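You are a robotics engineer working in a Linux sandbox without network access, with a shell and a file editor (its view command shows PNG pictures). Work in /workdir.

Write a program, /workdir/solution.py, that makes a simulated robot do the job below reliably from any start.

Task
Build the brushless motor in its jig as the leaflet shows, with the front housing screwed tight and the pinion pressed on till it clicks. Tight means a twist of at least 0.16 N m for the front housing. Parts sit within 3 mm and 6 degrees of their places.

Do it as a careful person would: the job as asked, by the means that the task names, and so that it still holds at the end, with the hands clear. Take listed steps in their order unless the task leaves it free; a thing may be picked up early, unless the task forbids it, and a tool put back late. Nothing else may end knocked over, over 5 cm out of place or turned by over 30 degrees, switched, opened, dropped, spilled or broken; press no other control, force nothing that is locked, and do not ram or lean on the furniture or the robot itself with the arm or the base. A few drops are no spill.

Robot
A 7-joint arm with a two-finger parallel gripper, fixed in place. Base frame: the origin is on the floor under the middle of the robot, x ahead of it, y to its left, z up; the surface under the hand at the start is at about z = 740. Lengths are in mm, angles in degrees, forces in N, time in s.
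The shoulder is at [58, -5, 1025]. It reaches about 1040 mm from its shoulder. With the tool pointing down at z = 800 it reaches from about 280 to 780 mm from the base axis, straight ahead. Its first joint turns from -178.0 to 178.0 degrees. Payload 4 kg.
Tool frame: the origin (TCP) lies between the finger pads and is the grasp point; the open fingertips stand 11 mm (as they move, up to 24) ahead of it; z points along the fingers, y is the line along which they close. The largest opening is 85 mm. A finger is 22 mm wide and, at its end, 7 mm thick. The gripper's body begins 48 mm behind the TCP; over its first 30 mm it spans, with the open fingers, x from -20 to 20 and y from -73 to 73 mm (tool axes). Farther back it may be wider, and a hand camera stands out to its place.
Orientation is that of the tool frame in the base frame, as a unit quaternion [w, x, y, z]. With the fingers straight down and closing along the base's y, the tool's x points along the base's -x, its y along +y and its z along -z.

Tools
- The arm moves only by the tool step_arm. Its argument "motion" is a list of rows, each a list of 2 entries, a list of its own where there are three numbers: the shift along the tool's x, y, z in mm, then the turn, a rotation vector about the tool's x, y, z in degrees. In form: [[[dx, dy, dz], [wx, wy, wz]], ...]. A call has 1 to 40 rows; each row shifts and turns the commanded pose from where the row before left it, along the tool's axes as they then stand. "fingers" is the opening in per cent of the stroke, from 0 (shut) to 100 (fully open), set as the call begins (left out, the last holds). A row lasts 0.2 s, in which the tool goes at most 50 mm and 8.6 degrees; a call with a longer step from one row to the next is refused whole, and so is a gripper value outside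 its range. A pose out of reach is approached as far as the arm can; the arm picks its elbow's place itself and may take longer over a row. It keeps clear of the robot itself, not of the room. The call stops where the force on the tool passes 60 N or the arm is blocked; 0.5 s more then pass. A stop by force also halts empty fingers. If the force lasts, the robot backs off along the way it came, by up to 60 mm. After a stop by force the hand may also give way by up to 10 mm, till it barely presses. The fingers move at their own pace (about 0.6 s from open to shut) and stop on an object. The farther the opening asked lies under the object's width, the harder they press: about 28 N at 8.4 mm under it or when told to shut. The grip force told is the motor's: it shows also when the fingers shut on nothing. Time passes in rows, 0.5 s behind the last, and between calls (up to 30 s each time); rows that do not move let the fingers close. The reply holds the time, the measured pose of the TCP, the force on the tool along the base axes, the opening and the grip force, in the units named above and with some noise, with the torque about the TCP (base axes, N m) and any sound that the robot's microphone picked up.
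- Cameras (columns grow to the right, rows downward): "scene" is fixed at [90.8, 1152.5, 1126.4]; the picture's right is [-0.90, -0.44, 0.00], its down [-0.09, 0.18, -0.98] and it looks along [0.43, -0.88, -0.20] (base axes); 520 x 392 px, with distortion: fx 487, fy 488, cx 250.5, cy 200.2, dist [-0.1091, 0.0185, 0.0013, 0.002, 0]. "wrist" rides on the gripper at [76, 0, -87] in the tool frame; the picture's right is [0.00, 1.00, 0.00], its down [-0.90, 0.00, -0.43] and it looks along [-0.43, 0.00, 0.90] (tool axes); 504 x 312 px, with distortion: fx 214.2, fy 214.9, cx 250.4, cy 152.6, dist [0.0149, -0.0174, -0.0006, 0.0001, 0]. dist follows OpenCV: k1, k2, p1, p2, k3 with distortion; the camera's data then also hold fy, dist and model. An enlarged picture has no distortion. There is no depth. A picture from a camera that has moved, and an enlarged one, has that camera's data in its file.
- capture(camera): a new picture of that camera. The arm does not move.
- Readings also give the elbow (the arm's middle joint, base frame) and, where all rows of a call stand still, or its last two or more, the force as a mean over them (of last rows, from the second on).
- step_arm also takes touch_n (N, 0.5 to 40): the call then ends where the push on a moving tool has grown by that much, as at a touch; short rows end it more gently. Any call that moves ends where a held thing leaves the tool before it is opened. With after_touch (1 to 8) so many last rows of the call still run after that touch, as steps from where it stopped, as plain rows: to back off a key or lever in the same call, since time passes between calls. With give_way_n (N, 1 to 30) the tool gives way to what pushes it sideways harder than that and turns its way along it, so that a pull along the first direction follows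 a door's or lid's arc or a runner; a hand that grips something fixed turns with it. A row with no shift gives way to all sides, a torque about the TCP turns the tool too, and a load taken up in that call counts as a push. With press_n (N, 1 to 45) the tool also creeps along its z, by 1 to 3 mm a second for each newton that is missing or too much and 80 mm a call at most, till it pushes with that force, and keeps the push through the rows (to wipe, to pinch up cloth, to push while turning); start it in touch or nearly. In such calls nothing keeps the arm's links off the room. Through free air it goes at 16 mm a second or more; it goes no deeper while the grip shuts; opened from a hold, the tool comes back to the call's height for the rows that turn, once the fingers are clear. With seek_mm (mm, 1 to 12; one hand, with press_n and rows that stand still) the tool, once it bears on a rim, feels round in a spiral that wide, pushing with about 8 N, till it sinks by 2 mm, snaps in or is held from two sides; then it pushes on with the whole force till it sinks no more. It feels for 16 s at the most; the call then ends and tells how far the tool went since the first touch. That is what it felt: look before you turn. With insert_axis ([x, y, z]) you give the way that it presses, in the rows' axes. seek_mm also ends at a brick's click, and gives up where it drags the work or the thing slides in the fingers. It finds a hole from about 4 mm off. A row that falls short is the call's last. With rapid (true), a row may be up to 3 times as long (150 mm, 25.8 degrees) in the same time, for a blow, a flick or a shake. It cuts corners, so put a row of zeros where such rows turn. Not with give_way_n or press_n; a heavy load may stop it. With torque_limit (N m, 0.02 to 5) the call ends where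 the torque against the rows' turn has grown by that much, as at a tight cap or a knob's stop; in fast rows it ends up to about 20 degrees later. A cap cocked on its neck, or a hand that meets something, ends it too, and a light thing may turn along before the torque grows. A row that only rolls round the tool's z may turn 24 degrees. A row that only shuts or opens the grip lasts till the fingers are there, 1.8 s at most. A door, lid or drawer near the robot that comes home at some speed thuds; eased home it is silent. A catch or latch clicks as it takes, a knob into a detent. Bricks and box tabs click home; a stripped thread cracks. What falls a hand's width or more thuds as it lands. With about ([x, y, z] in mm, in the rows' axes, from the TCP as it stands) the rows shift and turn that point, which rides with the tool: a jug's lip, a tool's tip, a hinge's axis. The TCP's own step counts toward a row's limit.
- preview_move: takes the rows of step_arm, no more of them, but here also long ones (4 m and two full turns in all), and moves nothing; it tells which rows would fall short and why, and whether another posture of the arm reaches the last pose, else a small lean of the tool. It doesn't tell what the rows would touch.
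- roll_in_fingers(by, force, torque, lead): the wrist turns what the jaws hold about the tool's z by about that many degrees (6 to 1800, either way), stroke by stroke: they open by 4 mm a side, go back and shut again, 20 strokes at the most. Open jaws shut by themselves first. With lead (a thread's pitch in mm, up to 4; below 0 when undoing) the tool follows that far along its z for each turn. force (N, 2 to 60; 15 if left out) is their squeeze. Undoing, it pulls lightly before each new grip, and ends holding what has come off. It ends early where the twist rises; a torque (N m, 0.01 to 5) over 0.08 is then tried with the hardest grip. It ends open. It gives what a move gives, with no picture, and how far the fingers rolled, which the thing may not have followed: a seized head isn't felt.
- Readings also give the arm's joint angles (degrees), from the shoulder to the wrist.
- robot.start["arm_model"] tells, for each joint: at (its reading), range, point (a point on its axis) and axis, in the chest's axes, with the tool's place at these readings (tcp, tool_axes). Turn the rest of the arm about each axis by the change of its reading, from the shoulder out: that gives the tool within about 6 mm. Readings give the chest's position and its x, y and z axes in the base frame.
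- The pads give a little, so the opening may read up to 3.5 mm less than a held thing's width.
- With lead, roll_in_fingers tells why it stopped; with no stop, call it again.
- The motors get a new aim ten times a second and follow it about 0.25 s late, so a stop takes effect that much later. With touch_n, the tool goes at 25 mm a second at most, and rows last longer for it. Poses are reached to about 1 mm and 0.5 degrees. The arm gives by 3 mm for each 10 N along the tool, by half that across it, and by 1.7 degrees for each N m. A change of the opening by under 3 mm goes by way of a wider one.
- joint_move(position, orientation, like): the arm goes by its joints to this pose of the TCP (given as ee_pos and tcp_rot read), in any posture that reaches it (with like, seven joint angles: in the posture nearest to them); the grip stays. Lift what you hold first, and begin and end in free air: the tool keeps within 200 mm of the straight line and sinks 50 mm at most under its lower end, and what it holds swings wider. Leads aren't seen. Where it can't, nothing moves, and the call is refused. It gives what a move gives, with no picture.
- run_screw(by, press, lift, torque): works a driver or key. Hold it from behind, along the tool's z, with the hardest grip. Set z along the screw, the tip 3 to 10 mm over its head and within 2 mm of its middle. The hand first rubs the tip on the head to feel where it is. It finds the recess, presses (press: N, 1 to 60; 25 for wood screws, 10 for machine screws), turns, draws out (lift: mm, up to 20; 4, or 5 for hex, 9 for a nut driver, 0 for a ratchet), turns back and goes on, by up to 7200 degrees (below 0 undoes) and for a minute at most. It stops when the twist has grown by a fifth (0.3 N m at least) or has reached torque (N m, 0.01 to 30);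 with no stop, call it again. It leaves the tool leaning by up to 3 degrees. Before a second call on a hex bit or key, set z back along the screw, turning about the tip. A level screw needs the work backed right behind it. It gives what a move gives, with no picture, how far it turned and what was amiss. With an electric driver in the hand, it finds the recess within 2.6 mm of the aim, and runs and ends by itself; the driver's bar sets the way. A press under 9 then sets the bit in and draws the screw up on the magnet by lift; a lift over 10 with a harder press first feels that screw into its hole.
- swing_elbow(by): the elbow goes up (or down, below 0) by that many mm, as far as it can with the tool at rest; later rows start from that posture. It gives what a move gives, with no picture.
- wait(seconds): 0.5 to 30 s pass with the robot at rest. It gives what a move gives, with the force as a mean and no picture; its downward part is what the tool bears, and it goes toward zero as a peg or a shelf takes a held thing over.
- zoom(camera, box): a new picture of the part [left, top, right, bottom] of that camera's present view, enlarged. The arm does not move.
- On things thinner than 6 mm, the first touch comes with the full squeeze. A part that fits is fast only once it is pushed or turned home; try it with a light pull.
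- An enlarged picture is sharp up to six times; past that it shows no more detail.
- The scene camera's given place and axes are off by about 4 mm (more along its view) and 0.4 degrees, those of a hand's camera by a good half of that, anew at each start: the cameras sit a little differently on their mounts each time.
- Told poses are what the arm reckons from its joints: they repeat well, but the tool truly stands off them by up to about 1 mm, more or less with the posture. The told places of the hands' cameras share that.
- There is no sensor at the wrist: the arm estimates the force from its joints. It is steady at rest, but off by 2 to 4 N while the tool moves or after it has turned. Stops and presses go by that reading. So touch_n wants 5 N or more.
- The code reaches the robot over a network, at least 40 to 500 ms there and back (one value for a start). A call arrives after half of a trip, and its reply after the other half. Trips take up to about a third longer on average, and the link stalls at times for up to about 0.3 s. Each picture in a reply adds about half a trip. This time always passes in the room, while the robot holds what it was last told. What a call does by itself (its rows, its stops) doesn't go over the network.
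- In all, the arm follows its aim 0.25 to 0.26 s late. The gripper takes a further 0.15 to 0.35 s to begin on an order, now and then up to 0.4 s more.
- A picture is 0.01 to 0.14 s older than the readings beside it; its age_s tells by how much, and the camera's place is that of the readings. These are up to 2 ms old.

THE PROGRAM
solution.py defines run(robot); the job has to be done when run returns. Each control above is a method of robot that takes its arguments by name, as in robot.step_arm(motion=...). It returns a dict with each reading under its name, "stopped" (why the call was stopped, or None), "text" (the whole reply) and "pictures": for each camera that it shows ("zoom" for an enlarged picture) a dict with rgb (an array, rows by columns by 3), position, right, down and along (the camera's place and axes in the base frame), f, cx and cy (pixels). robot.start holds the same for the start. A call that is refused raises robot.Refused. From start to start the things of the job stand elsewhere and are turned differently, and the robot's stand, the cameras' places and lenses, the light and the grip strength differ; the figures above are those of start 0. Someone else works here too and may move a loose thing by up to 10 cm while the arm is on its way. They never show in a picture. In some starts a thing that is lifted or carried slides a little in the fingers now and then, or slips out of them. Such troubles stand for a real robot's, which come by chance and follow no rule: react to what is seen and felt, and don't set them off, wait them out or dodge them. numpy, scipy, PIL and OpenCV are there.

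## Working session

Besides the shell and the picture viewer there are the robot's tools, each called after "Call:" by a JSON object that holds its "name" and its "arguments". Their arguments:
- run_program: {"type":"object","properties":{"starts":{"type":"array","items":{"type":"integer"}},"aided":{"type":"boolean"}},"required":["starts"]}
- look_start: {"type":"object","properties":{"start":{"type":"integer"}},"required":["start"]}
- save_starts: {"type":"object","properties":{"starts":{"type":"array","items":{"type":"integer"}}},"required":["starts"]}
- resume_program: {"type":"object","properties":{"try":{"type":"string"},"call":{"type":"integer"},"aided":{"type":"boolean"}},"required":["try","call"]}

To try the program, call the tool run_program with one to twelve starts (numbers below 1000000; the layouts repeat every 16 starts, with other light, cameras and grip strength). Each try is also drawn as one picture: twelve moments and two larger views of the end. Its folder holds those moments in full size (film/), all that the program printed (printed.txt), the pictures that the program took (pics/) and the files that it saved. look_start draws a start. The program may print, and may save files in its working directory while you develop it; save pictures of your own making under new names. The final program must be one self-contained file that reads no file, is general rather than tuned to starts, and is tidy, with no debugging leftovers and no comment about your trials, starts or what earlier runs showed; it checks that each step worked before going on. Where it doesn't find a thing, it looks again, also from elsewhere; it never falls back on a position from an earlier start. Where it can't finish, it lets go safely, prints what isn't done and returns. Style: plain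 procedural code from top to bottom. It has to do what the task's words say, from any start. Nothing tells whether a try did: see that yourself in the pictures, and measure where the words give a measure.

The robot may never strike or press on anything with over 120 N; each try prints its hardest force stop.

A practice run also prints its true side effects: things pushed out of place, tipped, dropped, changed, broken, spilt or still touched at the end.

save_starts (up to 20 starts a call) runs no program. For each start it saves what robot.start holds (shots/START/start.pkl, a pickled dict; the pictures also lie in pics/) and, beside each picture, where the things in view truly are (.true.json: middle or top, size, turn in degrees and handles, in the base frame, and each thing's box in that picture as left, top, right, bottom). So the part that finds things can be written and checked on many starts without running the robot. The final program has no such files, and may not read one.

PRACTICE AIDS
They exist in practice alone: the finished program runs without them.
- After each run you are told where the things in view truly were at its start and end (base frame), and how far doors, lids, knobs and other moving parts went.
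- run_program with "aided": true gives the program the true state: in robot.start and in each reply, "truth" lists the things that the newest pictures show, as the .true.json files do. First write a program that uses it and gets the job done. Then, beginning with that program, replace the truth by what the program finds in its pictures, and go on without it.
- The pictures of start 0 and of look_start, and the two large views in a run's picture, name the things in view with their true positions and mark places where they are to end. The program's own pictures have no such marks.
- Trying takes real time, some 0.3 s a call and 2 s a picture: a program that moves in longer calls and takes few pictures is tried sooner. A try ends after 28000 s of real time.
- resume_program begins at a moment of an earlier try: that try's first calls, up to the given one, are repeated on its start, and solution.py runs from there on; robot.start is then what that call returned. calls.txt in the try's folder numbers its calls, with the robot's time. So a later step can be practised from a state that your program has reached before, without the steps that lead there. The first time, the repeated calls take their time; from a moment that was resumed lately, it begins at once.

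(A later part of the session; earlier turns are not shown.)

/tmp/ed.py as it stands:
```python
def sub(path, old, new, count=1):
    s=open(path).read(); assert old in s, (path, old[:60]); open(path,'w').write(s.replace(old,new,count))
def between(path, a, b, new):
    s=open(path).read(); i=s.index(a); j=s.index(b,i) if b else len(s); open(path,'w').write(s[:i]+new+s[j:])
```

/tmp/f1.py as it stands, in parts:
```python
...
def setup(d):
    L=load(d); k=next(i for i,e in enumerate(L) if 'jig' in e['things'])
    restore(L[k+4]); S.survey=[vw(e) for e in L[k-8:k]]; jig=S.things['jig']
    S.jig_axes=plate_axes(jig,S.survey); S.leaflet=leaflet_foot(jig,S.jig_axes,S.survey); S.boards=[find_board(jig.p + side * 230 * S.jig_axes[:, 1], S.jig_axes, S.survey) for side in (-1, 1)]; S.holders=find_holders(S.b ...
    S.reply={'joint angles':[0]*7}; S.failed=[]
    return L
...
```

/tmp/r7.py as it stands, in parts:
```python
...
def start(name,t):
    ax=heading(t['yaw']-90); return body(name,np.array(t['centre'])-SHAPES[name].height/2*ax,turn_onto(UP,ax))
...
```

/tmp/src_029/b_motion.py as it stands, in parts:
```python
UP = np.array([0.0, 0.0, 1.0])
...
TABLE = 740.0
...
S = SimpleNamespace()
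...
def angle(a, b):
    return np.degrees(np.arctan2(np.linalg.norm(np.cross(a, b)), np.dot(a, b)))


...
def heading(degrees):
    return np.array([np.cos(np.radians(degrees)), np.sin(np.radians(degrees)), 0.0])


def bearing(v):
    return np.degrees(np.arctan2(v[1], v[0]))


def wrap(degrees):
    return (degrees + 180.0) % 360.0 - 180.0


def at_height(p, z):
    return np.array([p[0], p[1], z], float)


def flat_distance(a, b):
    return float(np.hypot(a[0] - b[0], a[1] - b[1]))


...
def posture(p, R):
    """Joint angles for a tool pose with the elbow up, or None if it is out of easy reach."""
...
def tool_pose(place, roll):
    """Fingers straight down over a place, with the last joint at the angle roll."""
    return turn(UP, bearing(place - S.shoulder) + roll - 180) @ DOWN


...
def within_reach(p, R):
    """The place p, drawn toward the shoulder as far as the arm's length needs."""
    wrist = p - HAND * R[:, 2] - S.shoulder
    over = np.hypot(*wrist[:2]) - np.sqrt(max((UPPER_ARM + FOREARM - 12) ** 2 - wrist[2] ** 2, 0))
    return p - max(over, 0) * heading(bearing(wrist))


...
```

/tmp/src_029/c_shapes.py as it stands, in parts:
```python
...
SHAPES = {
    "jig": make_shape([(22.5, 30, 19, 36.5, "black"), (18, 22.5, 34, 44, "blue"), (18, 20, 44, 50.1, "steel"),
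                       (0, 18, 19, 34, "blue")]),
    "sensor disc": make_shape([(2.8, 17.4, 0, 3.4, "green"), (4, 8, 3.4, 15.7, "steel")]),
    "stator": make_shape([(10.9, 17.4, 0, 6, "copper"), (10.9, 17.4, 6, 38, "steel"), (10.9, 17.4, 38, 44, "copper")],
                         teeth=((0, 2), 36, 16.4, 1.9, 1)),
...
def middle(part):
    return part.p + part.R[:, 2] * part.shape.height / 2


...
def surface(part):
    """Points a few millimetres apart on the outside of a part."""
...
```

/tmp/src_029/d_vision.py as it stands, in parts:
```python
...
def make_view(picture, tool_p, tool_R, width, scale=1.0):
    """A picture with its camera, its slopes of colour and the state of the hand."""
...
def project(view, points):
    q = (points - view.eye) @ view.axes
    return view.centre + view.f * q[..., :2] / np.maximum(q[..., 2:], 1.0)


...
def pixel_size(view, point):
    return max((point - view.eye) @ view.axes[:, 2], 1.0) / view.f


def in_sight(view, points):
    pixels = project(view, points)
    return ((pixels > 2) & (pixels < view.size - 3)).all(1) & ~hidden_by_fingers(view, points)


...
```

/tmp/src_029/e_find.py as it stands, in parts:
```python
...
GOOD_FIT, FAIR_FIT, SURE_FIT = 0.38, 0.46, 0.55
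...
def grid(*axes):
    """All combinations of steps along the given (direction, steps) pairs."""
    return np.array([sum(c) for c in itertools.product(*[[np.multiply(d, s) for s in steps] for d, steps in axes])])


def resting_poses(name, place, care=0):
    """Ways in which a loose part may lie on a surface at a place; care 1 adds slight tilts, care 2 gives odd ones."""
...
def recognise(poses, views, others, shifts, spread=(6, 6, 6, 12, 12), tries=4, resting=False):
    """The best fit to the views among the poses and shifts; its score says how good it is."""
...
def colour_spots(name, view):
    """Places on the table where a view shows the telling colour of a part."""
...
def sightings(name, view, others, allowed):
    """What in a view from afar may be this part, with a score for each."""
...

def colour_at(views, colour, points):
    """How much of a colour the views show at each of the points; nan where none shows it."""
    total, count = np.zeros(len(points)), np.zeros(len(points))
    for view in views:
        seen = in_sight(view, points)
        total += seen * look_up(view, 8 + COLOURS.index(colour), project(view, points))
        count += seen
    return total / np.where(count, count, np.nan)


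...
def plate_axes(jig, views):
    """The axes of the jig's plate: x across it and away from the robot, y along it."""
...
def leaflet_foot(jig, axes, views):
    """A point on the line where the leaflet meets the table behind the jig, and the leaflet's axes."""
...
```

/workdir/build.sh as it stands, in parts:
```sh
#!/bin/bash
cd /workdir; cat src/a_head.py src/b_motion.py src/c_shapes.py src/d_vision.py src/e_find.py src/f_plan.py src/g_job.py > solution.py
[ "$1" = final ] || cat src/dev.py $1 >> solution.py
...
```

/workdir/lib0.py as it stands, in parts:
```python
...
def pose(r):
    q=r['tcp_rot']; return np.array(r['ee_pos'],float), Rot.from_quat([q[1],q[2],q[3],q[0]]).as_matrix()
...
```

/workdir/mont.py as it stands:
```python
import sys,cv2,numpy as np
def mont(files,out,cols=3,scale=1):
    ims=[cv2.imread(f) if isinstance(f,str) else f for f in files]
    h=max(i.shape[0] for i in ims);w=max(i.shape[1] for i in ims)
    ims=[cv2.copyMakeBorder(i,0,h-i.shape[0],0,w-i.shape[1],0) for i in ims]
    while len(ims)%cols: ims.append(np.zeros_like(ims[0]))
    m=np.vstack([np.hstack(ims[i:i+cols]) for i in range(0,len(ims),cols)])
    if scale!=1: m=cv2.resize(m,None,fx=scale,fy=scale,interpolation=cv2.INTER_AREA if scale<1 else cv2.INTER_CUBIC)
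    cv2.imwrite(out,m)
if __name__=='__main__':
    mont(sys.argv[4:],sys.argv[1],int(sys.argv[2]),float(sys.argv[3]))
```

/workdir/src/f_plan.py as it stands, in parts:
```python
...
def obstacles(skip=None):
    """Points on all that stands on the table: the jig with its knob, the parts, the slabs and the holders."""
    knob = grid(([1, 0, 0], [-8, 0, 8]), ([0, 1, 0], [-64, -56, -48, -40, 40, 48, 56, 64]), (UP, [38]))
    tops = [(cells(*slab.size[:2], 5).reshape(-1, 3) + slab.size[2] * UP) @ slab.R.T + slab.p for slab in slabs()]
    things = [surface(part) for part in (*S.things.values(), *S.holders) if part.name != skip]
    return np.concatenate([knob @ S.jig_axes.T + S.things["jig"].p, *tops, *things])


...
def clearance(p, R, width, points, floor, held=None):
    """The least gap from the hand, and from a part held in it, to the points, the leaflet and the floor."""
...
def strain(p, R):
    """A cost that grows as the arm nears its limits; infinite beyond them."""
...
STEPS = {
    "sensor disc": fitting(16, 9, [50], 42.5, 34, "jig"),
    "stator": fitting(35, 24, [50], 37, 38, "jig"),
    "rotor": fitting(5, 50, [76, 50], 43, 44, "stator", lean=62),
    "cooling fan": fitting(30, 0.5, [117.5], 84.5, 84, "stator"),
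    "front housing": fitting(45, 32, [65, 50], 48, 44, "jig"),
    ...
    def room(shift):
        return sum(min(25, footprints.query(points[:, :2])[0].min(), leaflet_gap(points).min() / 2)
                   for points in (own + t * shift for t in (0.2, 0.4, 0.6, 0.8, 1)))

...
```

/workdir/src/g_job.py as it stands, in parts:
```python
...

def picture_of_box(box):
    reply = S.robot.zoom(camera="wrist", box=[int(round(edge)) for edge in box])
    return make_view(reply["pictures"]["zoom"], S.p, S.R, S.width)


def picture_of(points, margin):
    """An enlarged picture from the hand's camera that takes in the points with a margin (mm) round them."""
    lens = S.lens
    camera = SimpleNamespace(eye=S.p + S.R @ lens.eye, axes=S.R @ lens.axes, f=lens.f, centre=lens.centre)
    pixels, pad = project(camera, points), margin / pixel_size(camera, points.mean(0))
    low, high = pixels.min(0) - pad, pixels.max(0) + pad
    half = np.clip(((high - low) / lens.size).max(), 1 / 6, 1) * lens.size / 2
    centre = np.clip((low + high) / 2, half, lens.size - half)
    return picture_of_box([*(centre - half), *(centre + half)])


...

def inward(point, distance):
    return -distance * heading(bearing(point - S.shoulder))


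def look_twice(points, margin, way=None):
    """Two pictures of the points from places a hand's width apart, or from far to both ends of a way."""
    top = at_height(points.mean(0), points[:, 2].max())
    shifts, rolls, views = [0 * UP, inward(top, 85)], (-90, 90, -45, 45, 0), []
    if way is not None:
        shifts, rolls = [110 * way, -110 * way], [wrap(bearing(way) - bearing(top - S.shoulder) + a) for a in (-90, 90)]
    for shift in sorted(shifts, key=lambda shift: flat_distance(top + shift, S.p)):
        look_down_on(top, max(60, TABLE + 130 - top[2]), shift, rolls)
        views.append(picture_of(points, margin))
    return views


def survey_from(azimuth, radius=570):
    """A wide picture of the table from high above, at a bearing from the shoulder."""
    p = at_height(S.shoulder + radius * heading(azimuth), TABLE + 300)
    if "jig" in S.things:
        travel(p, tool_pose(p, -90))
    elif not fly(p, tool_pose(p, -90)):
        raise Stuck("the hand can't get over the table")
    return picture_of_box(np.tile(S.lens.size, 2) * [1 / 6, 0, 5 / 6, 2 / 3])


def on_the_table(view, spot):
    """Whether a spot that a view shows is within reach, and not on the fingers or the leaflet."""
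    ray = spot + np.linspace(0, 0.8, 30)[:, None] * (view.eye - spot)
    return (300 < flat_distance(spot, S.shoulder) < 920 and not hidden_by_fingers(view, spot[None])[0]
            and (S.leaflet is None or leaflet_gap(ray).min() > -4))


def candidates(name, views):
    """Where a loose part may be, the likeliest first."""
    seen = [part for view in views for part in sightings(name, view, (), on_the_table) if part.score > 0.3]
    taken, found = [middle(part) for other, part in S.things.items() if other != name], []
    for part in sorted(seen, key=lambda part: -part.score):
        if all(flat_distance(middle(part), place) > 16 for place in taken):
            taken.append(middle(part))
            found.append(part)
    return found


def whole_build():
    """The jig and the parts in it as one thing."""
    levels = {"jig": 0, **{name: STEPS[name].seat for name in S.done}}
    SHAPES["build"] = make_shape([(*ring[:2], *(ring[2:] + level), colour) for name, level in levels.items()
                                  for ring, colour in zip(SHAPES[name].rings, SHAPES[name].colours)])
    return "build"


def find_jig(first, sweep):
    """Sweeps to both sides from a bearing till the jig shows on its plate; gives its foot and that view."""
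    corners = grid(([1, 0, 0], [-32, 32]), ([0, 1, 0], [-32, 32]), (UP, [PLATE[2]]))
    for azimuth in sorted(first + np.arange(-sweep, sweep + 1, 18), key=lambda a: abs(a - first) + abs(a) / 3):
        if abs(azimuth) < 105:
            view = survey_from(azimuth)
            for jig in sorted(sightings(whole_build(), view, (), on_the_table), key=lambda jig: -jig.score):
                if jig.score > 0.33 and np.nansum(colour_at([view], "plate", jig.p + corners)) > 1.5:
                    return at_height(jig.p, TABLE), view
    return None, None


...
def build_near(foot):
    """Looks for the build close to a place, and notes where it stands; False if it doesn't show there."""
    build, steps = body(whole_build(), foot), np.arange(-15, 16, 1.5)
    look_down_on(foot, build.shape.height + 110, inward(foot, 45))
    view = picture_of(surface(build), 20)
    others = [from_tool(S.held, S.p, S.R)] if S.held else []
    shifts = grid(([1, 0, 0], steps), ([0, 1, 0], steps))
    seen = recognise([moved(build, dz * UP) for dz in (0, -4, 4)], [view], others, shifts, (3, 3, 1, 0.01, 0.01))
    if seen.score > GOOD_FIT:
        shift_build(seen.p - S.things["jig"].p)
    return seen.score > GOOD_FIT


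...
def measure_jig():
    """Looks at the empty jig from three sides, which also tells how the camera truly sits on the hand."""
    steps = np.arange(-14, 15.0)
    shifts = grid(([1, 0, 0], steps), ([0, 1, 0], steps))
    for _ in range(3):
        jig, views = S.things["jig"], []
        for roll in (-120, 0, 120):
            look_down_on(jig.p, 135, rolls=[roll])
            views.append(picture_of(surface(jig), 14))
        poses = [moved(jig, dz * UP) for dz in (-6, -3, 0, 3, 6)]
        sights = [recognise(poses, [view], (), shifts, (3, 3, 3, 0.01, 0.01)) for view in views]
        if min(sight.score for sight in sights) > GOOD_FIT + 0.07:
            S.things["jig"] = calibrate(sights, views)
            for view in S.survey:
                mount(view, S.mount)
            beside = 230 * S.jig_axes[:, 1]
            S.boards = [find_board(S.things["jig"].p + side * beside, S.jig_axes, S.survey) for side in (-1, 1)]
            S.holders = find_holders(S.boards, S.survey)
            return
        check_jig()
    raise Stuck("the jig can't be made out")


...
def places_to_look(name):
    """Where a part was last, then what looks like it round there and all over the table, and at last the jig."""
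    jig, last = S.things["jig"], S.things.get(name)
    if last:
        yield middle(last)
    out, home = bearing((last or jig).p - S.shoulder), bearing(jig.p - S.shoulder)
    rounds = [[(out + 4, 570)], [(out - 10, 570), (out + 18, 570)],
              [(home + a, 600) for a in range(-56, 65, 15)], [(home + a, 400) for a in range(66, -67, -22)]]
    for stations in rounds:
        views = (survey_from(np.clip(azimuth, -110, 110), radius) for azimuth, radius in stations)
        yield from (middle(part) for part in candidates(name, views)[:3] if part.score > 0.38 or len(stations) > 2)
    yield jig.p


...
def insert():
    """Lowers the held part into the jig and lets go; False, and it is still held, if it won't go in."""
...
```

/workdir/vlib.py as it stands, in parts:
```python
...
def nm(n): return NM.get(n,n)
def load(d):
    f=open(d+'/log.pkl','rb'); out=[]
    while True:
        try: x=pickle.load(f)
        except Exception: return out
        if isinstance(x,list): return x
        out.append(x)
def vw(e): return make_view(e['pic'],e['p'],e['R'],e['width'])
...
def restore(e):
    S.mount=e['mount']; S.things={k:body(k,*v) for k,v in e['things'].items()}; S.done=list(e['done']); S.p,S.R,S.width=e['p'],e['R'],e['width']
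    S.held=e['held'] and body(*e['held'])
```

View /workdir/pics/a.png

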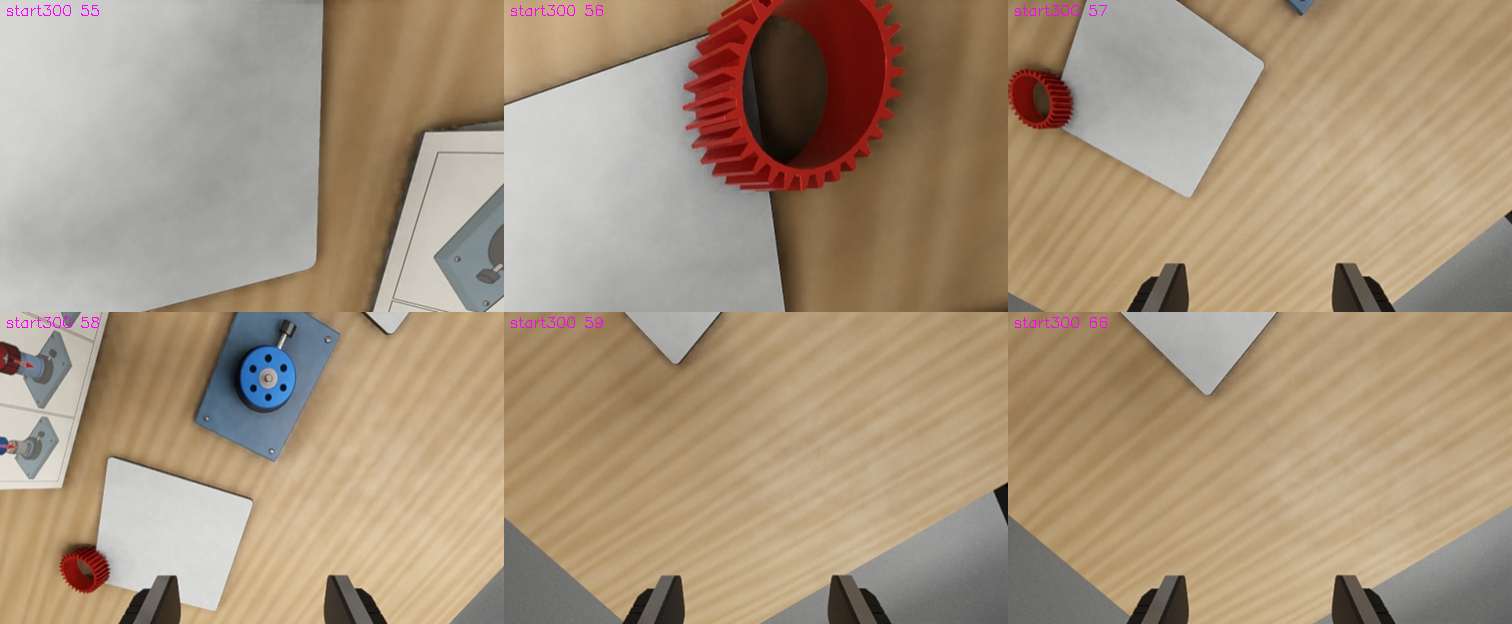

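```bash
cd /workdir && cat > /tmp/g1.py <<'EOF'
exec(open('/tmp/f1.py').read().split("if __name__")[0])
L=setup('runs/030_start300')
T=np.array([706,476,759.])
for k in (55,56,57,58):
    e=L[k]; restore(e); v=vw(e)
    print(k,'tcp',e['p'].round(0),'roll',posture(e['p'],e['R'])[6].round(0),'eye',v.eye.round(0),'pixel',project(v,T).round(0),'f',round(v.f),'dist',round(flat_distance(T,S.shoulder)), round(flat_distance(e['p'],S.shoulder)))
S.things.pop('heat sink')
for k,e in enumerate(L):
    if k<12 or k>56:
        v=vw(e)
        if in_sight(v,T[None])[0] and v.f<400:
            sp=[s for s in colour_spots('heat sink',v) if on_the_table(v,s)]
            print(k,project(v,T).round(0),[s.round(0) for s in sp],[(round(p.score,2),middle(p).round(0),round(angle(p.R[:,2],UP))) for p in sightings('heat sink',v,(),on_the_table)])
            for s in sp[:1]:
                steps = np.arange(-26, 27, 2.0); shifts = grid(([1, 0, 0], steps), ([0, 1, 0], steps), (UP, [6]))
                t=time.time(); p=recognise(resting_poses('heat sink', at_height(s, TABLE),1), [v], (), shifts, (4, 4, 4, 8, 8), 4)
                print('     care1',round(p.score,2),middle(p).round(0),round(angle(p.R[:,2],UP)),round(time.time()-t,1))
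EOF
OMP_NUM_THREADS=1 python /tmp/g1.py; grep -h "candidates heat sink\|inspect heat" runs/*_start{12,28,108,204,220,252}/dev.txt 2>/dev/null | cut -c1-200
```

```text
55 tcp [555. 352. 870.] roll 46.0 eye [565. 426. 958.] pixel [ 364. -105.] f 402 dist 802 607
56 tcp [623. 401. 870.] roll 46.0 eye [634. 475. 958.] pixel [284.  91.] f 566 dist 802 692
57 tcp [ 497.  367. 1040.] roll -90.0 eye [ 546.  311. 1128.] pixel [ 33. 100.] f 320 dist 802 570
58 tcp [ 572.  251. 1041.] roll -90.0 eye [ 606.  184. 1129.] pixel [ 85. 258.] f 320 dist 802 570
1 [ 59. 190.] [array([706., 476., 758.])] [(np.float64(0.18), array([696., 463., 774.]), 90)]
     care1 0.54 [703. 473. 766.] 166 0.6
7 [ 42. 124.] [array([710., 478., 758.])] [(np.float64(0.35), array([705., 476., 760.]), 4)]
     care1 0.54 [704. 474. 765.] 14 0.4
57 [ 33. 100.] [array([727., 486., 758.])] [(np.float64(0.24), array([700., 464., 774.]), 88)]
     care1 0.29 [700. 470. 774.] 91 0.4
58 [ 85. 258.] [array([706., 477., 758.])] [(np.float64(0.36), array([701., 461., 776.]), 90)]
     care1 0.52 [704. 472. 766.] 15 0.4
65 [ 73. 147.] [array([708., 478., 758.])] [(np.float64(0.29), array([694., 468., 775.]), 90)]
     care1 0.56 [705. 474. 765.] 14 0.4
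  34.5 candidates heat sink -> [<heat sink [703.8, 461.8, 775.7] tilt 90.1 s 0.38 err[-2.2, -14.2, 16.7] t14 y43>]  
 512.7 inspect heat sink -> None (2.4s) 
 524.2 candidates heat sink -> [<heat sink [712.1, 481.3, 759.4] tilt 177.5 s 0.35 err[6.1, 5.3, 0.4] t14 y43>]  
 531.5 candidates heat sink -> [<heat sink [702.3, 461.1, 776.0] tilt 91.0 s 0.35 err[-3.7, -14.9, 17.0] t14 y43>]  
 572.4 candidates heat sink -> [<heat sink [702.6, 477.0, 759.1] tilt 177.5 s 0.30 err[-3.4, 1.0, 0.1] t14 y43>] (2.9s) 
 585.4 inspect heat sink -> <heat sink [706.4, 476.8, 759.9] tilt 13.5 s 0.77 err[0.4, 0.8, 0.9] t14 y43> (1.9s) 
 640.9 inspect heat sink -> <heat sink [443.9, 465.8, 753.2] tilt 0.0 s 0.77 err[-0.1, 0.8, 0.2] t0 y19>  
  23.4 candidates heat sink -> [<heat sink [692.9, 463.1, 775.1] tilt 87.1 b60 s 0.41 err[-13.1, -12.9, 16.1] t14 y43>]  
 465.0 inspect heat sink -> None (20.0s) 
 479.0 candidates heat sink -> [<heat sink [695.5, 466.4, 774.3] tilt 90.3 b32 s 0.32 err[-10.5, -9.6, 15.3] t14 y43>]  
 484.6 candidates heat sink -> [<heat sink [703.0, 463.6, 773.9] tilt 88.4 b-121 s 0.41 err[-3.0, -12.4, 14.9] t14 y43>]  
 490.6 inspect heat sink -> <heat sink [706.9, 476.7, 758.9] tilt 13.5 b14 s 0.00 err[0.9, 0.7, -0.1] t14 y43> (1.9s) 
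  30.3 candidates heat sink -> [<heat sink [702.6, 458.4, 774.2] tilt 88.8 b59 s 0.38 err[-3.4, -17.6, 15.2] t14 y43>]  
1594.7 inspect heat sink -> None (41.1s) 
1617.0 candidates heat sink -> [<heat sink [698.3, 463.5, 774.7] tilt 89.4 b-119 s 0.31 err[-7.7, -12.5, 15.7] t14 y43>]  
1623.6 candidates heat sink -> [<heat sink [699.0, 461.5, 775.7] tilt 91.3 b-121 s 0.38 err[-7.0, -14.5, 16.7] t14 y43>]  
1664.8 candidates heat sink -> [<heat sink [698.1, 462.2, 773.9] tilt 92.8 b-120 s 0.32 err[-7.9, -13.8, 14.9] t14 y43>] (2.6s) 
1674.8 inspect heat sink -> <heat sink [706.6, 476.5, 759.0] tilt 13.7 b14 s 0.00 err[0.6, 0.5, 0.0] t14 y43> (3.9s) 
1727.2 inspect heat sink -> <heat sink [464.6, 385.4, 753.0] tilt 0.0 b-26 s 0.82 err[-0.4, 0.4, -0.0] t0 y-4> (2.6s) 
1774.9 inspect heat sink -> None (18.1s) 
1796.7 candidates heat sink -> [<heat sink [549.8, 230.0, 775.1] tilt 86.7 b89 s 0.34 err[2.8, -5.0, 11.1] t153 y120>]  
1803.6 candidates heat sink -> [<heat sink [541.5, 235.6, 759.2] tilt 5.4 b34 s 0.42 err[-5.5, 0.6, -4.8] t153 y120>]  
1810.7 inspect heat sink -> <heat sink [546.8, 235.6, 764.0] tilt 26.4 b139 s 0.82 err[-0.2, 0.6, 0.0] t153 y120> (6.2s) 
  34.0 candidates heat sink -> []  
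 455.7 candidates heat sink -> []  
 460.7 candidates heat sink -> [<heat sink [707.3, 474.3, 759.7] tilt 4.6 b12 s 0.37 err[1.3, -1.7, 0.7] t14 y43>]  
 491.9 candidates heat sink -> [<heat sink [707.1, 476.4, 760.7] tilt 175.7 b-156 s 0.36 err[1.1, 0.4, 1.7] t14 y43>] (1.9s) 
 501.3 inspect heat sink -> <heat sink [707.6, 475.2, 760.5] tilt 13.5 b13 s 0.76 err[1.6, -0.8, 1.5] t14 y43> (3.5s) 
 547.6 inspect heat sink -> <heat sink [452.1, 455.1, 753.1] tilt 0.0 b-73 s 0.79 err[1.1, -0.9, 0.1] t0 y18> (3.0s) 
```

```bash
cd /workdir && cat > /tmp/g2.py <<'EOF'
exec(open('/workdir/vlib.py').read())
def sightings(name, view, others, allowed):
    steps = np.arange(-26, 27, 2.0)
    shifts = grid(([1, 0, 0], steps), ([0, 1, 0], steps), (UP, [0 if name == "build" else 6]))
    spots = [spot for spot in colour_spots(name, view) if allowed(view, spot)][:4]
    return [recognise(resting_poses(name, at_height(spot, TABLE), CARE), [view], others, shifts, (4, 4, 4, 8, 8), 2+CARE) for spot in spots]
for d in sorted(sum([glob.glob(a) for a in sys.argv[1:]],[])):
    L=load(d); k=next(i for i,e in enumerate(L) if 'jig' in e['things'])
    restore(L[k]); S.mount=np.zeros(6); S.leaflet=None; views=[vw(e) for e in L[k-8:k]]; jig=S.things['jig']; S.things={'jig':jig}
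    S.jig_axes=plate_axes(jig,views); S.leaflet=leaflet_foot(jig,S.jig_axes,views)
    T={}
    for e in L[:k]:
        for t in e['truth'] or []: T[nm(t['name'])]=np.array(t['centre'],float)
    for CARE in (0,1):
        t=time.time(); out=[]
        for name in STEPS:
            c=candidates(name,views)
            true=max([p.score for p in c if flat_distance(middle(p),T[name])<22],default=0); false=max([p.score for p in c if flat_distance(middle(p),T[name])>=22],default=0)
            out.append('%s %.2f/%.2f%s'%(name.split()[-1][:3],true,false,'!' if true<=false else ' '))
        print(d[5:],CARE,' '.join(out),'%.0fs'%(time.time()-t),flush=True)
EOF
(OMP_NUM_THREADS=1 python /tmp/g2.py 'runs/030*' > /tmp/g2a.txt &  OMP_NUM_THREADS=1 python /tmp/g2.py 'runs/028*' > /tmp/g2b.txt; wait); cat /tmp/g2a.txt /tmp/g2b.txt
```

```text
030_start300 0 dis 0.69/0.00  sta 0.63/0.00  rot 0.81/0.32  fan 0.66/0.46  hou 0.64/0.00  sin 0.31/0.00  pin 0.63/0.54  20s
030_start300 1 dis 0.69/0.00  sta 0.63/0.00  rot 0.81/0.36  fan 0.62/0.50  hou 0.64/0.48  sin 0.53/0.00  pin 0.63/0.57  38s
030_start301 0 dis 0.73/0.00  sta 0.61/0.00  rot 0.65/0.35  fan 0.66/0.46  hou 0.65/0.33  sin 0.57/0.00  pin 0.68/0.40  15s
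030_start301 1 dis 0.73/0.00  sta 0.61/0.00  rot 0.65/0.43  fan 0.66/0.52  hou 0.65/0.39  sin 0.57/0.00  pin 0.66/0.40  32s
030_start302 0 dis 0.73/0.00  sta 0.53/0.33  rot 0.59/0.42  fan 0.63/0.47  hou 0.64/0.00  sin 0.59/0.00  pin 0.66/0.37  16s
030_start302 1 dis 0.73/0.00  sta 0.53/0.36  rot 0.59/0.39  fan 0.55/0.49  hou 0.64/0.00  sin 0.59/0.00  pin 0.60/0.40  31s
030_start303 0 dis 0.73/0.00  sta 0.64/0.00  rot 0.68/0.33  fan 0.54/0.51  hou 0.66/0.00  sin 0.59/0.00  pin 0.64/0.57  10s
030_start303 1 dis 0.73/0.00  sta 0.64/0.35  rot 0.68/0.45  fan 0.57/0.51  hou 0.66/0.00  sin 0.59/0.00  pin 0.56/0.58! 22s
030_start304 0 dis 0.73/0.00  sta 0.64/0.00  rot 0.63/0.39  fan 0.72/0.53  hou 0.66/0.00  sin 0.56/0.00  pin 0.69/0.37  13s
030_start304 1 dis 0.73/0.00  sta 0.64/0.00  rot 0.63/0.46  fan 0.72/0.55  hou 0.66/0.34  sin 0.56/0.00  pin 0.69/0.40  27s
030_start305 0 dis 0.73/0.00  sta 0.64/0.00  rot 0.61/0.36  fan 0.64/0.48  hou 0.67/0.00  sin 0.55/0.00  pin 0.66/0.42  11s
030_start305 1 dis 0.73/0.00  sta 0.64/0.00  rot 0.61/0.44  fan 0.61/0.50  hou 0.67/0.00  sin 0.55/0.00  pin 0.66/0.44  23s
030_start306 0 dis 0.66/0.00  sta 0.58/0.00  rot 0.57/0.40  fan 0.60/0.46  hou 0.61/0.32  sin 0.50/0.00  pin 0.67/0.00  14s
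030_start306 1 dis 0.66/0.00  sta 0.58/0.00  rot 0.57/0.42  fan 0.61/0.49  hou 0.61/0.33  sin 0.50/0.00  pin 0.67/0.34  31s
030_start307 0 dis 0.73/0.00  sta 0.61/0.00  rot 0.56/0.35  fan 0.66/0.48  hou 0.64/0.40  sin 0.51/0.00  pin 0.68/0.00  13s
030_start307 1 dis 0.73/0.00  sta 0.61/0.00  rot 0.56/0.46  fan 0.66/0.52  hou 0.64/0.40  sin 0.51/0.00  pin 0.65/0.00  28s
030_start308 0 dis 0.75/0.00  sta 0.73/0.32  rot 0.65/0.38  fan 0.61/0.50  hou 0.65/0.00  sin 0.63/0.00  pin 0.73/0.48  14s
030_start308 1 dis 0.75/0.00  sta 0.73/0.32  rot 0.65/0.40  fan 0.61/0.50  hou 0.65/0.00  sin 0.63/0.00  pin 0.73/0.50  29s
030_start309 0 dis 0.66/0.00  sta 0.73/0.33  rot 0.63/0.00  fan 0.58/0.45  hou 0.68/0.00  sin 0.55/0.00  pin 0.65/0.38  11s
030_start309 1 dis 0.66/0.00  sta 0.73/0.33  rot 0.63/0.38  fan 0.54/0.47  hou 0.68/0.00  sin 0.55/0.00  pin 0.65/0.42  25s
030_start310 0 dis 0.52/0.00  sta 0.62/0.00  rot 0.66/0.40  fan 0.50/0.44  hou 0.64/0.00  sin 0.54/0.00  pin 0.64/0.48  14s
030_start310 1 dis 0.57/0.00  sta 0.62/0.35  rot 0.66/0.45  fan 0.56/0.49  hou 0.64/0.39  sin 0.54/0.00  pin 0.64/0.44  30s
030_start311 0 dis 0.68/0.00  sta 0.57/0.33  rot 0.63/0.35  fan 0.61/0.52  hou 0.65/0.36  sin 0.58/0.00  pin 0.70/0.45  15s
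030_start311 1 dis 0.68/0.00  sta 0.57/0.35  rot 0.63/0.54  fan 0.64/0.54  hou 0.65/0.37  sin 0.58/0.00  pin 0.70/0.49  32s
028_start240 0 dis 0.74/0.00  sta 0.76/0.00  rot 0.66/0.39  fan 0.60/0.49  hou 0.66/0.33  sin 0.55/0.00  pin 0.69/0.45  20s
028_start240 1 dis 0.74/0.00  sta 0.76/0.00  rot 0.66/0.47  fan 0.63/0.49  hou 0.66/0.33  sin 0.55/0.00  pin 0.69/0.46  36s
028_start241 0 dis 0.71/0.00  sta 0.59/0.00  rot 0.57/0.34  fan 0.65/0.50  hou 0.66/0.00  sin 0.53/0.00  pin 0.66/0.38  10s
028_start241 1 dis 0.71/0.00  sta 0.59/0.00  rot 0.57/0.44  fan 0.60/0.50  hou 0.66/0.00  sin 0.53/0.00  pin 0.67/0.43  25s
028_start242 0 dis 0.70/0.00  sta 0.60/0.00  rot 0.61/0.41  fan 0.64/0.48  hou 0.67/0.00  sin 0.56/0.00  pin 0.65/0.37  16s
028_start242 1 dis 0.70/0.00  sta 0.60/0.00  rot 0.61/0.44  fan 0.64/0.48  hou 0.67/0.00  sin 0.56/0.00  pin 0.63/0.48  28s
028_start243 0 dis 0.69/0.00  sta 0.54/0.00  rot 0.50/0.38  fan 0.56/0.53  hou 0.65/0.00  sin 0.57/0.00  pin 0.68/0.00  14s
028_start243 1 dis 0.69/0.00  sta 0.54/0.00  rot 0.50/0.38  fan 0.55/0.53  hou 0.65/0.31  sin 0.57/0.00  pin 0.70/0.00  29s
028_start244 0 dis 0.72/0.00  sta 0.72/0.33  rot 0.59/0.37  fan 0.63/0.44  hou 0.64/0.38  sin 0.59/0.00  pin 0.67/0.39  14s
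028_start244 1 dis 0.72/0.00  sta 0.72/0.33  rot 0.59/0.42  fan 0.70/0.49  hou 0.64/0.36  sin 0.59/0.00  pin 0.65/0.39  30s
028_start245 0 dis 0.70/0.00  sta 0.76/0.32  rot 0.57/0.00  fan 0.54/0.41  hou 0.66/0.00  sin 0.59/0.00  pin 0.64/0.42  11s
028_start245 1 dis 0.70/0.00  sta 0.76/0.30  rot 0.57/0.35  fan 0.54/0.51  hou 0.66/0.00  sin 0.59/0.00  pin 0.64/0.46  24s
028_start246 0 dis 0.49/0.00  sta 0.66/0.00  rot 0.68/0.39  fan 0.64/0.46  hou 0.66/0.00  sin 0.59/0.00  pin 0.62/0.54  12s
028_start246 1 dis 0.61/0.00  sta 0.66/0.32  rot 0.68/0.43  fan 0.64/0.50  hou 0.66/0.42  sin 0.59/0.00  pin 0.65/0.55  26s
028_start247 0 dis 0.71/0.00  sta 0.57/0.32  rot 0.64/0.32  fan 0.59/0.54  hou 0.65/0.38  sin 0.56/0.00  pin 0.70/0.45  12s
028_start247 1 dis 0.71/0.00  sta 0.57/0.30  rot 0.64/0.42  fan 0.62/0.54  hou 0.65/0.40  sin 0.56/0.00  pin 0.70/0.52  26s
028_start248 0 dis 0.69/0.00  sta 0.54/0.32  rot 0.66/0.33  fan 0.58/0.54  hou 0.69/0.00  sin 0.59/0.00  pin 0.66/0.42  10s
028_start248 1 dis 0.70/0.00  sta 0.54/0.32  rot 0.66/0.47  fan 0.57/0.53  hou 0.69/0.39  sin 0.59/0.00  pin 0.66/0.46  22s
028_start249 0 dis 0.72/0.00  sta 0.53/0.00  rot 0.71/0.42  fan 0.62/0.51  hou 0.65/0.00  sin 0.59/0.00  pin 0.65/0.58  14s
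028_start249 1 dis 0.72/0.00  sta 0.53/0.00  rot 0.71/0.46  fan 0.61/0.51  hou 0.65/0.00  sin 0.59/0.00  pin 0.65/0.58  28s
028_start250 0 dis 0.54/0.00  sta 0.67/0.00  rot 0.64/0.37  fan 0.58/0.45  hou 0.70/0.00  sin 0.66/0.00  pin 0.69/0.53  12s
028_start250 1 dis 0.60/0.00  sta 0.67/0.00  rot 0.64/0.42  fan 0.57/0.51  hou 0.70/0.00  sin 0.66/0.00  pin 0.69/0.53  25s
028_start252 0 dis 0.69/0.00  sta 0.62/0.00  rot 0.75/0.34  fan 0.60/0.49  hou 0.65/0.00  sin 0.00/0.00! pin 0.64/0.48  8s
028_start252 1 dis 0.69/0.00  sta 0.62/0.00  rot 0.75/0.37  fan 0.56/0.47  hou 0.65/0.00  sin 0.60/0.00  pin 0.54/0.50  17s
```

```bash
cd /workdir && cat > /tmp/e4.py <<'EOF'
import sys,re; sys.path.insert(0,'/tmp')
from ed import *
E,G='src/e_find.py','src/g_job.py'
between(E,'def sightings(','def colour_at(','''def sightings(name, view, allowed, care=0):
    """What in a view from afar may be this part, with a score for each."""
    steps = np.arange(-26, 27, 2.0)
    shifts = grid(([1, 0, 0], steps), ([0, 1, 0], steps), (UP, [0 if name == "build" else 6]))
    spots = [at_height(spot, TABLE) for spot in colour_spots(name, view) if allowed(view, spot)][:4]
    return [recognise(resting_poses(name, spot, care), [view], (), shifts, (4, 4, 4, 8, 8), 2 + care) for spot in spots]


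''')
sub(G,'sightings(whole_build(), view, (), on_the_table)','sightings(whole_build(), view, on_the_table)')
between(G,'def picture_of(points','def inward(','''def camera_at(p, R):
    """The hand's camera, not enlarged, with the tool at a pose."""
    lens = S.lens
    return SimpleNamespace(eye=p + R @ lens.eye, axes=R @ lens.axes, f=lens.f, centre=lens.centre, size=lens.size,
                           tool_p=p, tool_R=R, width=S.width)


def picture_of(points, margin):
    """An enlarged picture from the hand's camera that takes in the points with a margin (mm) round them."""
    camera = camera_at(S.p, S.R)
    pixels, pad = project(camera, points), margin / pixel_size(camera, points.mean(0))
    low, high = pixels.min(0) - pad, pixels.max(0) + pad
    half = np.clip(((high - low) / camera.size).max(), 1 / 6, 1) * camera.size / 2
    centre = np.clip((low + high) / 2, half, camera.size - half)
    return picture_of_box([*(centre - half), *(centre + half)])


def look_down_on(target, height, shift=np.zeros(3), rolls=ROLLS):
    """Holds the hand where its camera sees the target's points: height above them, and shifted if there is room."""
    points, now, top = obstacles(), S.reply["joint angles"][6], top_of(target)
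    out, options = heading(bearing(top - S.shoulder)), []
    for rise, roll, share in itertools.product((0, 25, 50, 80, 120), rolls, (1, 0.6, 0)):
        R = tool_pose(top, roll)
        p = within_reach(top + (height + rise) * UP - 10 * R[:, 0] + 15 * out, R) - 15 * out
        p = within_reach(p + share * shift + 15 * out, R) - 15 * out
        short = max(0, 16 - clearance(p, R, S.width, points, TABLE + 12, S.held))
        unseen = max(0, 0.85 - in_sight(camera_at(p, R), target).mean())
        cost = strain(p, R) + 5 * short + 60 * unseen + rise / 6 + abs(roll - now) / 45 + 30 * (1 - share)
        options.append((cost, p, R))
    travel(*min(options, key=lambda option: option[0])[1:])


''')
sub(G,'def picture_of_box(box):','''ROLLS = (-90, 90, -45, 45, 0, -130, 130)


def top_of(points):
    return at_height(points.mean(0), points[:, 2].max())


def picture_of_box(box):''')
between(G,'    top = at_height(points.mean(0), points[:, 2].max())\n    shifts, rolls','def survey_from(','''    top = top_of(points)
    shifts, rolls, views = [0 * UP, inward(top, 85)], ROLLS, []
    if way is not None:
        shifts = [110 * way, -110 * way]
        rolls = [wrap(bearing(way) - bearing(top - S.shoulder) + a) for a in (-90, 90)]
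    for shift in sorted(shifts, key=lambda shift: flat_distance(top + shift, S.p)):
        look_down_on(points, max(60, TABLE + 130 - top[2]), shift, rolls)
        views.append(picture_of(points, margin))
    return views


''')
sub(G,'look_down_on(foot, build.shape.height + 110, inward(foot, 45))','look_down_on(surface(build), 110, inward(foot, 45))')
sub(G,'look_down_on(jig.p, 135, rolls=[roll])','look_down_on(surface(jig), 85, rolls=[roll])')
between(G,'def candidates(','def whole_build(','''def candidates(name, views, least=0.3):
    """Where a loose part may be, the likeliest first; if nothing fits well, it may be standing askew."""
    taken, seen, found = [middle(part) for other, part in S.things.items() if other != name], [], []
    for care in (0, 1):
        seen += [part for view in views for part in sightings(name, view, on_the_table, care) if part.score > least]
        if any(part.score > FAIR_FIT for part in seen):
            break
    for part in sorted(seen, key=lambda part: -part.score):
        if all(flat_distance(middle(part), place) > 16 for place in taken):
            taken.append(middle(part))
            found.append(part)
    return found


''')
sub(G,'''        views = (survey_from(np.clip(azimuth, -110, 110), radius) for azimuth, radius in stations)
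        yield from (middle(part) for part in candidates(name, views)[:3] if part.score > 0.38 or len(stations) > 2)
''','''        views = [survey_from(np.clip(azimuth, -110, 110), radius) for azimuth, radius in stations]
        yield from (middle(part) for part in candidates(name, views, 0.15 if len(views) > 2 else 0.38)[:3])
''')
EOF
python /tmp/e4.py && ./build.sh && cat > /tmp/g3.py <<'EOF'
exec(open('/tmp/f1.py').read().split("if __name__")[0])
import pickle
L=setup('runs/030_start300'); restore(L[55]); S.reply={'joint angles':[0]*6+[44]}
st=pickle.load(open('shots/12/start.pkl','rb'))
w,x,y,z=st['tcp_rot']; R0=Rotation.from_quat([x,y,z,w]).as_matrix(); p0=np.array(st['ee_pos'])
first=make_view(st['pictures']['wrist'],p0,R0,85)
S.lens = SimpleNamespace(eye=(first.eye - p0) @ R0, axes=R0.T @ first.axes, f=first.f, centre=first.centre, size=first.size)
def travel(p,R):
    S.p,S.R=p,R; S.reply['joint angles'][6]=posture(p,R)[6]
def picture_of(points,margin):
    return (round(flat_distance(S.p,S.shoulder)),round(S.p[2]),round(S.reply['joint angles'][6]),round(in_sight(camera_at(S.p,S.R),points).mean(),2))
for name in ('heat sink','pinion','rotor'):
  for width in (30,60):
    S.width=width
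    for dist in (330,400,500,600,700,750,800,850,900):
        out=[]
        for now in (44,-90):
            S.reply['joint angles'][6]=now
            place=at_height(S.shoulder+dist*heading(45),TABLE); shape=SHAPES[name]; reach=max(shape.radius,shape.height/2); sides=[-reach,reach]
            frame=grid(([1, 0, 0], sides), ([0, 1, 0], sides), (UP, [0,shape.height]))
            out.append(look_twice(place+frame,12))
        print(name,width,dist,*[[tuple(map(float,v)) for v in o] for o in out])
EOF
OMP_NUM_THREADS=1 python /tmp/g3.py
```

```text
1824 solution.py
heat sink 30 330 [(323.0, 870.0, 46.0, 1.0), (238.0, 870.0, 47.0, 1.0)] [(245.0, 870.0, -92.0, 1.0), (330.0, 870.0, -92.0, 1.0)]
heat sink 30 400 [(308.0, 870.0, 46.0, 1.0), (393.0, 870.0, 46.0, 1.0)] [(400.0, 870.0, -91.0, 1.0), (315.0, 870.0, -92.0, 1.0)]
heat sink 30 500 [(408.0, 870.0, 46.0, 1.0), (493.0, 870.0, 46.0, 1.0)] [(500.0, 870.0, -91.0, 1.0), (415.0, 870.0, -91.0, 1.0)]
heat sink 30 600 [(508.0, 870.0, 46.0, 1.0), (593.0, 870.0, 46.0, 1.0)] [(600.0, 870.0, -91.0, 1.0), (515.0, 870.0, -91.0, 1.0)]
heat sink 30 700 [(607.0, 870.0, 46.0, 1.0), (692.0, 870.0, 46.0, 1.0)] [(692.0, 870.0, -91.0, 1.0), (607.0, 870.0, -91.0, 1.0)]
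heat sink 30 750 [(607.0, 870.0, 91.0, 1.0), (692.0, 870.0, 91.0, 1.0)] [(607.0, 870.0, -91.0, 1.0), (692.0, 870.0, -91.0, 1.0)]
heat sink 30 800 [(607.0, 870.0, 91.0, 1.0), (692.0, 870.0, 91.0, 1.0)] [(607.0, 870.0, -91.0, 0.88), (692.0, 870.0, -91.0, 1.0)]
heat sink 30 850 [(594.0, 920.0, 91.0, 0.88), (692.0, 870.0, 91.0, 1.0)] [(594.0, 920.0, -91.0, 0.88), (692.0, 870.0, -91.0, 1.0)]
heat sink 30 900 [(569.0, 990.0, 91.0, 0.88), (692.0, 870.0, 91.0, 0.88)] [(569.0, 990.0, -91.0, 0.88), (692.0, 870.0, -91.0, 0.88)]
heat sink 60 330 [(323.0, 870.0, 46.0, 1.0), (238.0, 870.0, 47.0, 1.0)] [(245.0, 870.0, -92.0, 1.0), (330.0, 870.0, -92.0, 1.0)]
heat sink 60 400 [(308.0, 870.0, 46.0, 1.0), (393.0, 870.0, 46.0, 1.0)] [(400.0, 870.0, -91.0, 1.0), (315.0, 870.0, -92.0, 1.0)]
heat sink 60 500 [(408.0, 870.0, 46.0, 1.0), (493.0, 870.0, 46.0, 1.0)] [(500.0, 870.0, -91.0, 1.0), (415.0, 870.0, -91.0, 1.0)]
heat sink 60 600 [(508.0, 870.0, 46.0, 1.0), (593.0, 870.0, 46.0, 1.0)] [(600.0, 870.0, -91.0, 1.0), (515.0, 870.0, -91.0, 1.0)]
heat sink 60 700 [(607.0, 870.0, 46.0, 1.0), (692.0, 870.0, 46.0, 1.0)] [(692.0, 870.0, -91.0, 1.0), (607.0, 870.0, -91.0, 1.0)]
heat sink 60 750 [(607.0, 870.0, 91.0, 1.0), (692.0, 870.0, 91.0, 1.0)] [(607.0, 870.0, -91.0, 1.0), (692.0, 870.0, -91.0, 1.0)]
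heat sink 60 800 [(607.0, 870.0, 91.0, 1.0), (692.0, 870.0, 91.0, 1.0)] [(607.0, 870.0, -91.0, 0.88), (692.0, 870.0, -91.0, 1.0)]
heat sink 60 850 [(594.0, 920.0, 91.0, 0.88), (692.0, 870.0, 91.0, 1.0)] [(594.0, 920.0, -91.0, 0.88), (692.0, 870.0, -91.0, 1.0)]
heat sink 60 900 [(569.0, 990.0, 91.0, 0.88), (692.0, 870.0, 91.0, 0.88)] [(569.0, 990.0, -91.0, 0.88), (692.0, 870.0, -91.0, 0.88)]
pinion 30 330 [(323.0, 870.0, 46.0, 1.0), (238.0, 870.0, 47.0, 1.0)] [(245.0, 870.0, -92.0, 1.0), (330.0, 870.0, -92.0, 1.0)]
pinion 30 400 [(308.0, 870.0, 46.0, 1.0), (393.0, 870.0, 46.0, 1.0)] [(400.0, 870.0, -91.0, 1.0), (315.0, 870.0, -92.0, 1.0)]
pinion 30 500 [(408.0, 870.0, 46.0, 1.0), (493.0, 870.0, 46.0, 1.0)] [(500.0, 870.0, -91.0, 1.0), (415.0, 870.0, -91.0, 1.0)]
pinion 30 600 [(508.0, 870.0, 46.0, 1.0), (593.0, 870.0, 46.0, 1.0)] [(600.0, 870.0, -91.0, 1.0), (515.0, 870.0, -91.0, 1.0)]
pinion 30 700 [(607.0, 870.0, 46.0, 1.0), (692.0, 870.0, 46.0, 1.0)] [(692.0, 870.0, -91.0, 1.0), (607.0, 870.0, -91.0, 1.0)]
pinion 30 750 [(607.0, 870.0, 91.0, 1.0), (692.0, 870.0, 91.0, 1.0)] [(607.0, 870.0, -91.0, 1.0), (692.0, 870.0, -91.0, 1.0)]
pinion 30 800 [(607.0, 870.0, 91.0, 1.0), (692.0, 870.0, 91.0, 1.0)] [(607.0, 870.0, -91.0, 1.0), (692.0, 870.0, -91.0, 1.0)]
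pinion 30 850 [(601.0, 895.0, 91.0, 1.0), (692.0, 870.0, 91.0, 1.0)] [(601.0, 895.0, -91.0, 1.0), (692.0, 870.0, -91.0, 1.0)]
pinion 30 900 [(601.0, 895.0, -131.0, 0.75), (692.0, 870.0, -91.0, 1.0)] [(601.0, 895.0, -131.0, 0.75), (692.0, 870.0, -91.0, 1.0)]
pinion 60 330 [(323.0, 870.0, 46.0, 1.0), (238.0, 870.0, 47.0, 1.0)] [(245.0, 870.0, -92.0, 1.0), (330.0, 870.0, -92.0, 1.0)]
pinion 60 400 [(308.0, 870.0, 46.0, 1.0), (393.0, 870.0, 46.0, 1.0)] [(400.0, 870.0, -91.0, 1.0), (315.0, 870.0, -92.0, 1.0)]
pinion 60 500 [(408.0, 870.0, 46.0, 1.0), (493.0, 870.0, 46.0, 1.0)] [(500.0, 870.0, -91.0, 1.0), (415.0, 870.0, -91.0, 1.0)]
pinion 60 600 [(508.0, 870.0, 46.0, 1.0), (593.0, 870.0, 46.0, 1.0)] [(600.0, 870.0, -91.0, 1.0), (515.0, 870.0, -91.0, 1.0)]
pinion 60 700 [(607.0, 870.0, 46.0, 1.0), (692.0, 870.0, 46.0, 1.0)] [(692.0, 870.0, -91.0, 1.0), (607.0, 870.0, -91.0, 1.0)]
pinion 60 750 [(607.0, 870.0, 91.0, 1.0), (692.0, 870.0, 91.0, 1.0)] [(607.0, 870.0, -91.0, 1.0), (692.0, 870.0, -91.0, 1.0)]
pinion 60 800 [(607.0, 870.0, 91.0, 1.0), (692.0, 870.0, 91.0, 1.0)] [(607.0, 870.0, -91.0, 1.0), (692.0, 870.0, -91.0, 1.0)]
pinion 60 850 [(601.0, 895.0, 91.0, 1.0), (692.0, 870.0, 91.0, 1.0)] [(601.0, 895.0, -91.0, 1.0), (692.0, 870.0, -91.0, 1.0)]
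pinion 60 900 [(584.0, 950.0, 91.0, 1.0), (692.0, 870.0, 91.0, 1.0)] [(584.0, 950.0, -91.0, 0.88), (692.0, 870.0, -91.0, 1.0)]
rotor 30 330 [(320.0, 873.0, 0.0, 1.0), (245.0, 873.0, -92.0, 0.88)] [(245.0, 873.0, -92.0, 0.88), (330.0, 873.0, -92.0, 1.0)]
rotor 30 400 [(315.0, 873.0, 92.0, 0.88), (400.0, 873.0, 91.0, 1.0)] [(400.0, 873.0, -91.0, 1.0), (315.0, 873.0, -92.0, 0.88)]
rotor 30 500 [(415.0, 873.0, 91.0, 0.88), (500.0, 873.0, 91.0, 1.0)] [(500.0, 873.0, -91.0, 1.0), (415.0, 873.0, -91.0, 0.88)]
rotor 30 600 [(515.0, 873.0, 91.0, 0.88), (600.0, 873.0, 91.0, 1.0)] [(600.0, 873.0, -91.0, 1.0), (515.0, 873.0, -91.0, 0.88)]
rotor 30 700 [(606.0, 873.0, 91.0, 0.88), (691.0, 873.0, 91.0, 1.0)] [(691.0, 873.0, -91.0, 1.0), (606.0, 873.0, -91.0, 0.88)]
rotor 30 750 [(606.0, 873.0, 91.0, 0.88), (691.0, 873.0, 91.0, 0.88)] [(606.0, 873.0, -91.0, 0.88), (691.0, 873.0, -91.0, 0.88)]
rotor 30 800 [(606.0, 873.0, 91.0, 0.75), (691.0, 873.0, 91.0, 1.0)] [(606.0, 873.0, -91.0, 0.75), (691.0, 873.0, -91.0, 1.0)]
rotor 30 850 [(593.0, 923.0, 91.0, 0.75), (691.0, 873.0, 91.0, 0.88)] [(593.0, 923.0, -91.0, 0.75), (691.0, 873.0, -91.0, 0.88)]
rotor 30 900 [(568.0, 993.0, 91.0, 0.75), (691.0, 873.0, 91.0, 0.75)] [(568.0, 993.0, -91.0, 0.75), (691.0, 873.0, -91.0, 0.75)]
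rotor 60 330 [(323.0, 873.0, 46.0, 1.0), (245.0, 873.0, 92.0, 0.88)] [(245.0, 873.0, -92.0, 0.88), (330.0, 873.0, -92.0, 1.0)]
rotor 60 400 [(315.0, 873.0, 92.0, 0.88), (400.0, 873.0, 91.0, 1.0)] [(400.0, 873.0, -91.0, 1.0), (315.0, 873.0, -92.0, 0.88)]
rotor 60 500 [(415.0, 873.0, 91.0, 0.88), (500.0, 873.0, 91.0, 1.0)] [(500.0, 873.0, -91.0, 1.0), (415.0, 873.0, -91.0, 0.88)]
rotor 60 600 [(515.0, 873.0, 91.0, 0.88), (600.0, 873.0, 91.0, 1.0)] [(600.0, 873.0, -91.0, 1.0), (515.0, 873.0, -91.0, 0.88)]
rotor 60 700 [(606.0, 873.0, 91.0, 1.0), (691.0, 873.0, 91.0, 1.0)] [(691.0, 873.0, -91.0, 1.0), (606.0, 873.0, -91.0, 1.0)]
rotor 60 750 [(606.0, 873.0, 91.0, 0.88), (691.0, 873.0, 91.0, 0.88)] [(606.0, 873.0, -91.0, 0.88), (691.0, 873.0, -91.0, 0.88)]
rotor 60 800 [(606.0, 873.0, 91.0, 0.75), (691.0, 873.0, 91.0, 0.88)] [(606.0, 873.0, -91.0, 0.75), (691.0, 873.0, -91.0, 0.88)]
rotor 60 850 [(593.0, 923.0, 91.0, 0.75), (691.0, 873.0, 91.0, 0.88)] [(593.0, 923.0, -91.0, 0.75), (691.0, 873.0, -91.0, 0.88)]
rotor 60 900 [(568.0, 993.0, 91.0, 0.75), (691.0, 873.0, 91.0, 0.75)] [(568.0, 993.0, -91.0, 0.75), (691.0, 873.0, -91.0, 0.75)]
```

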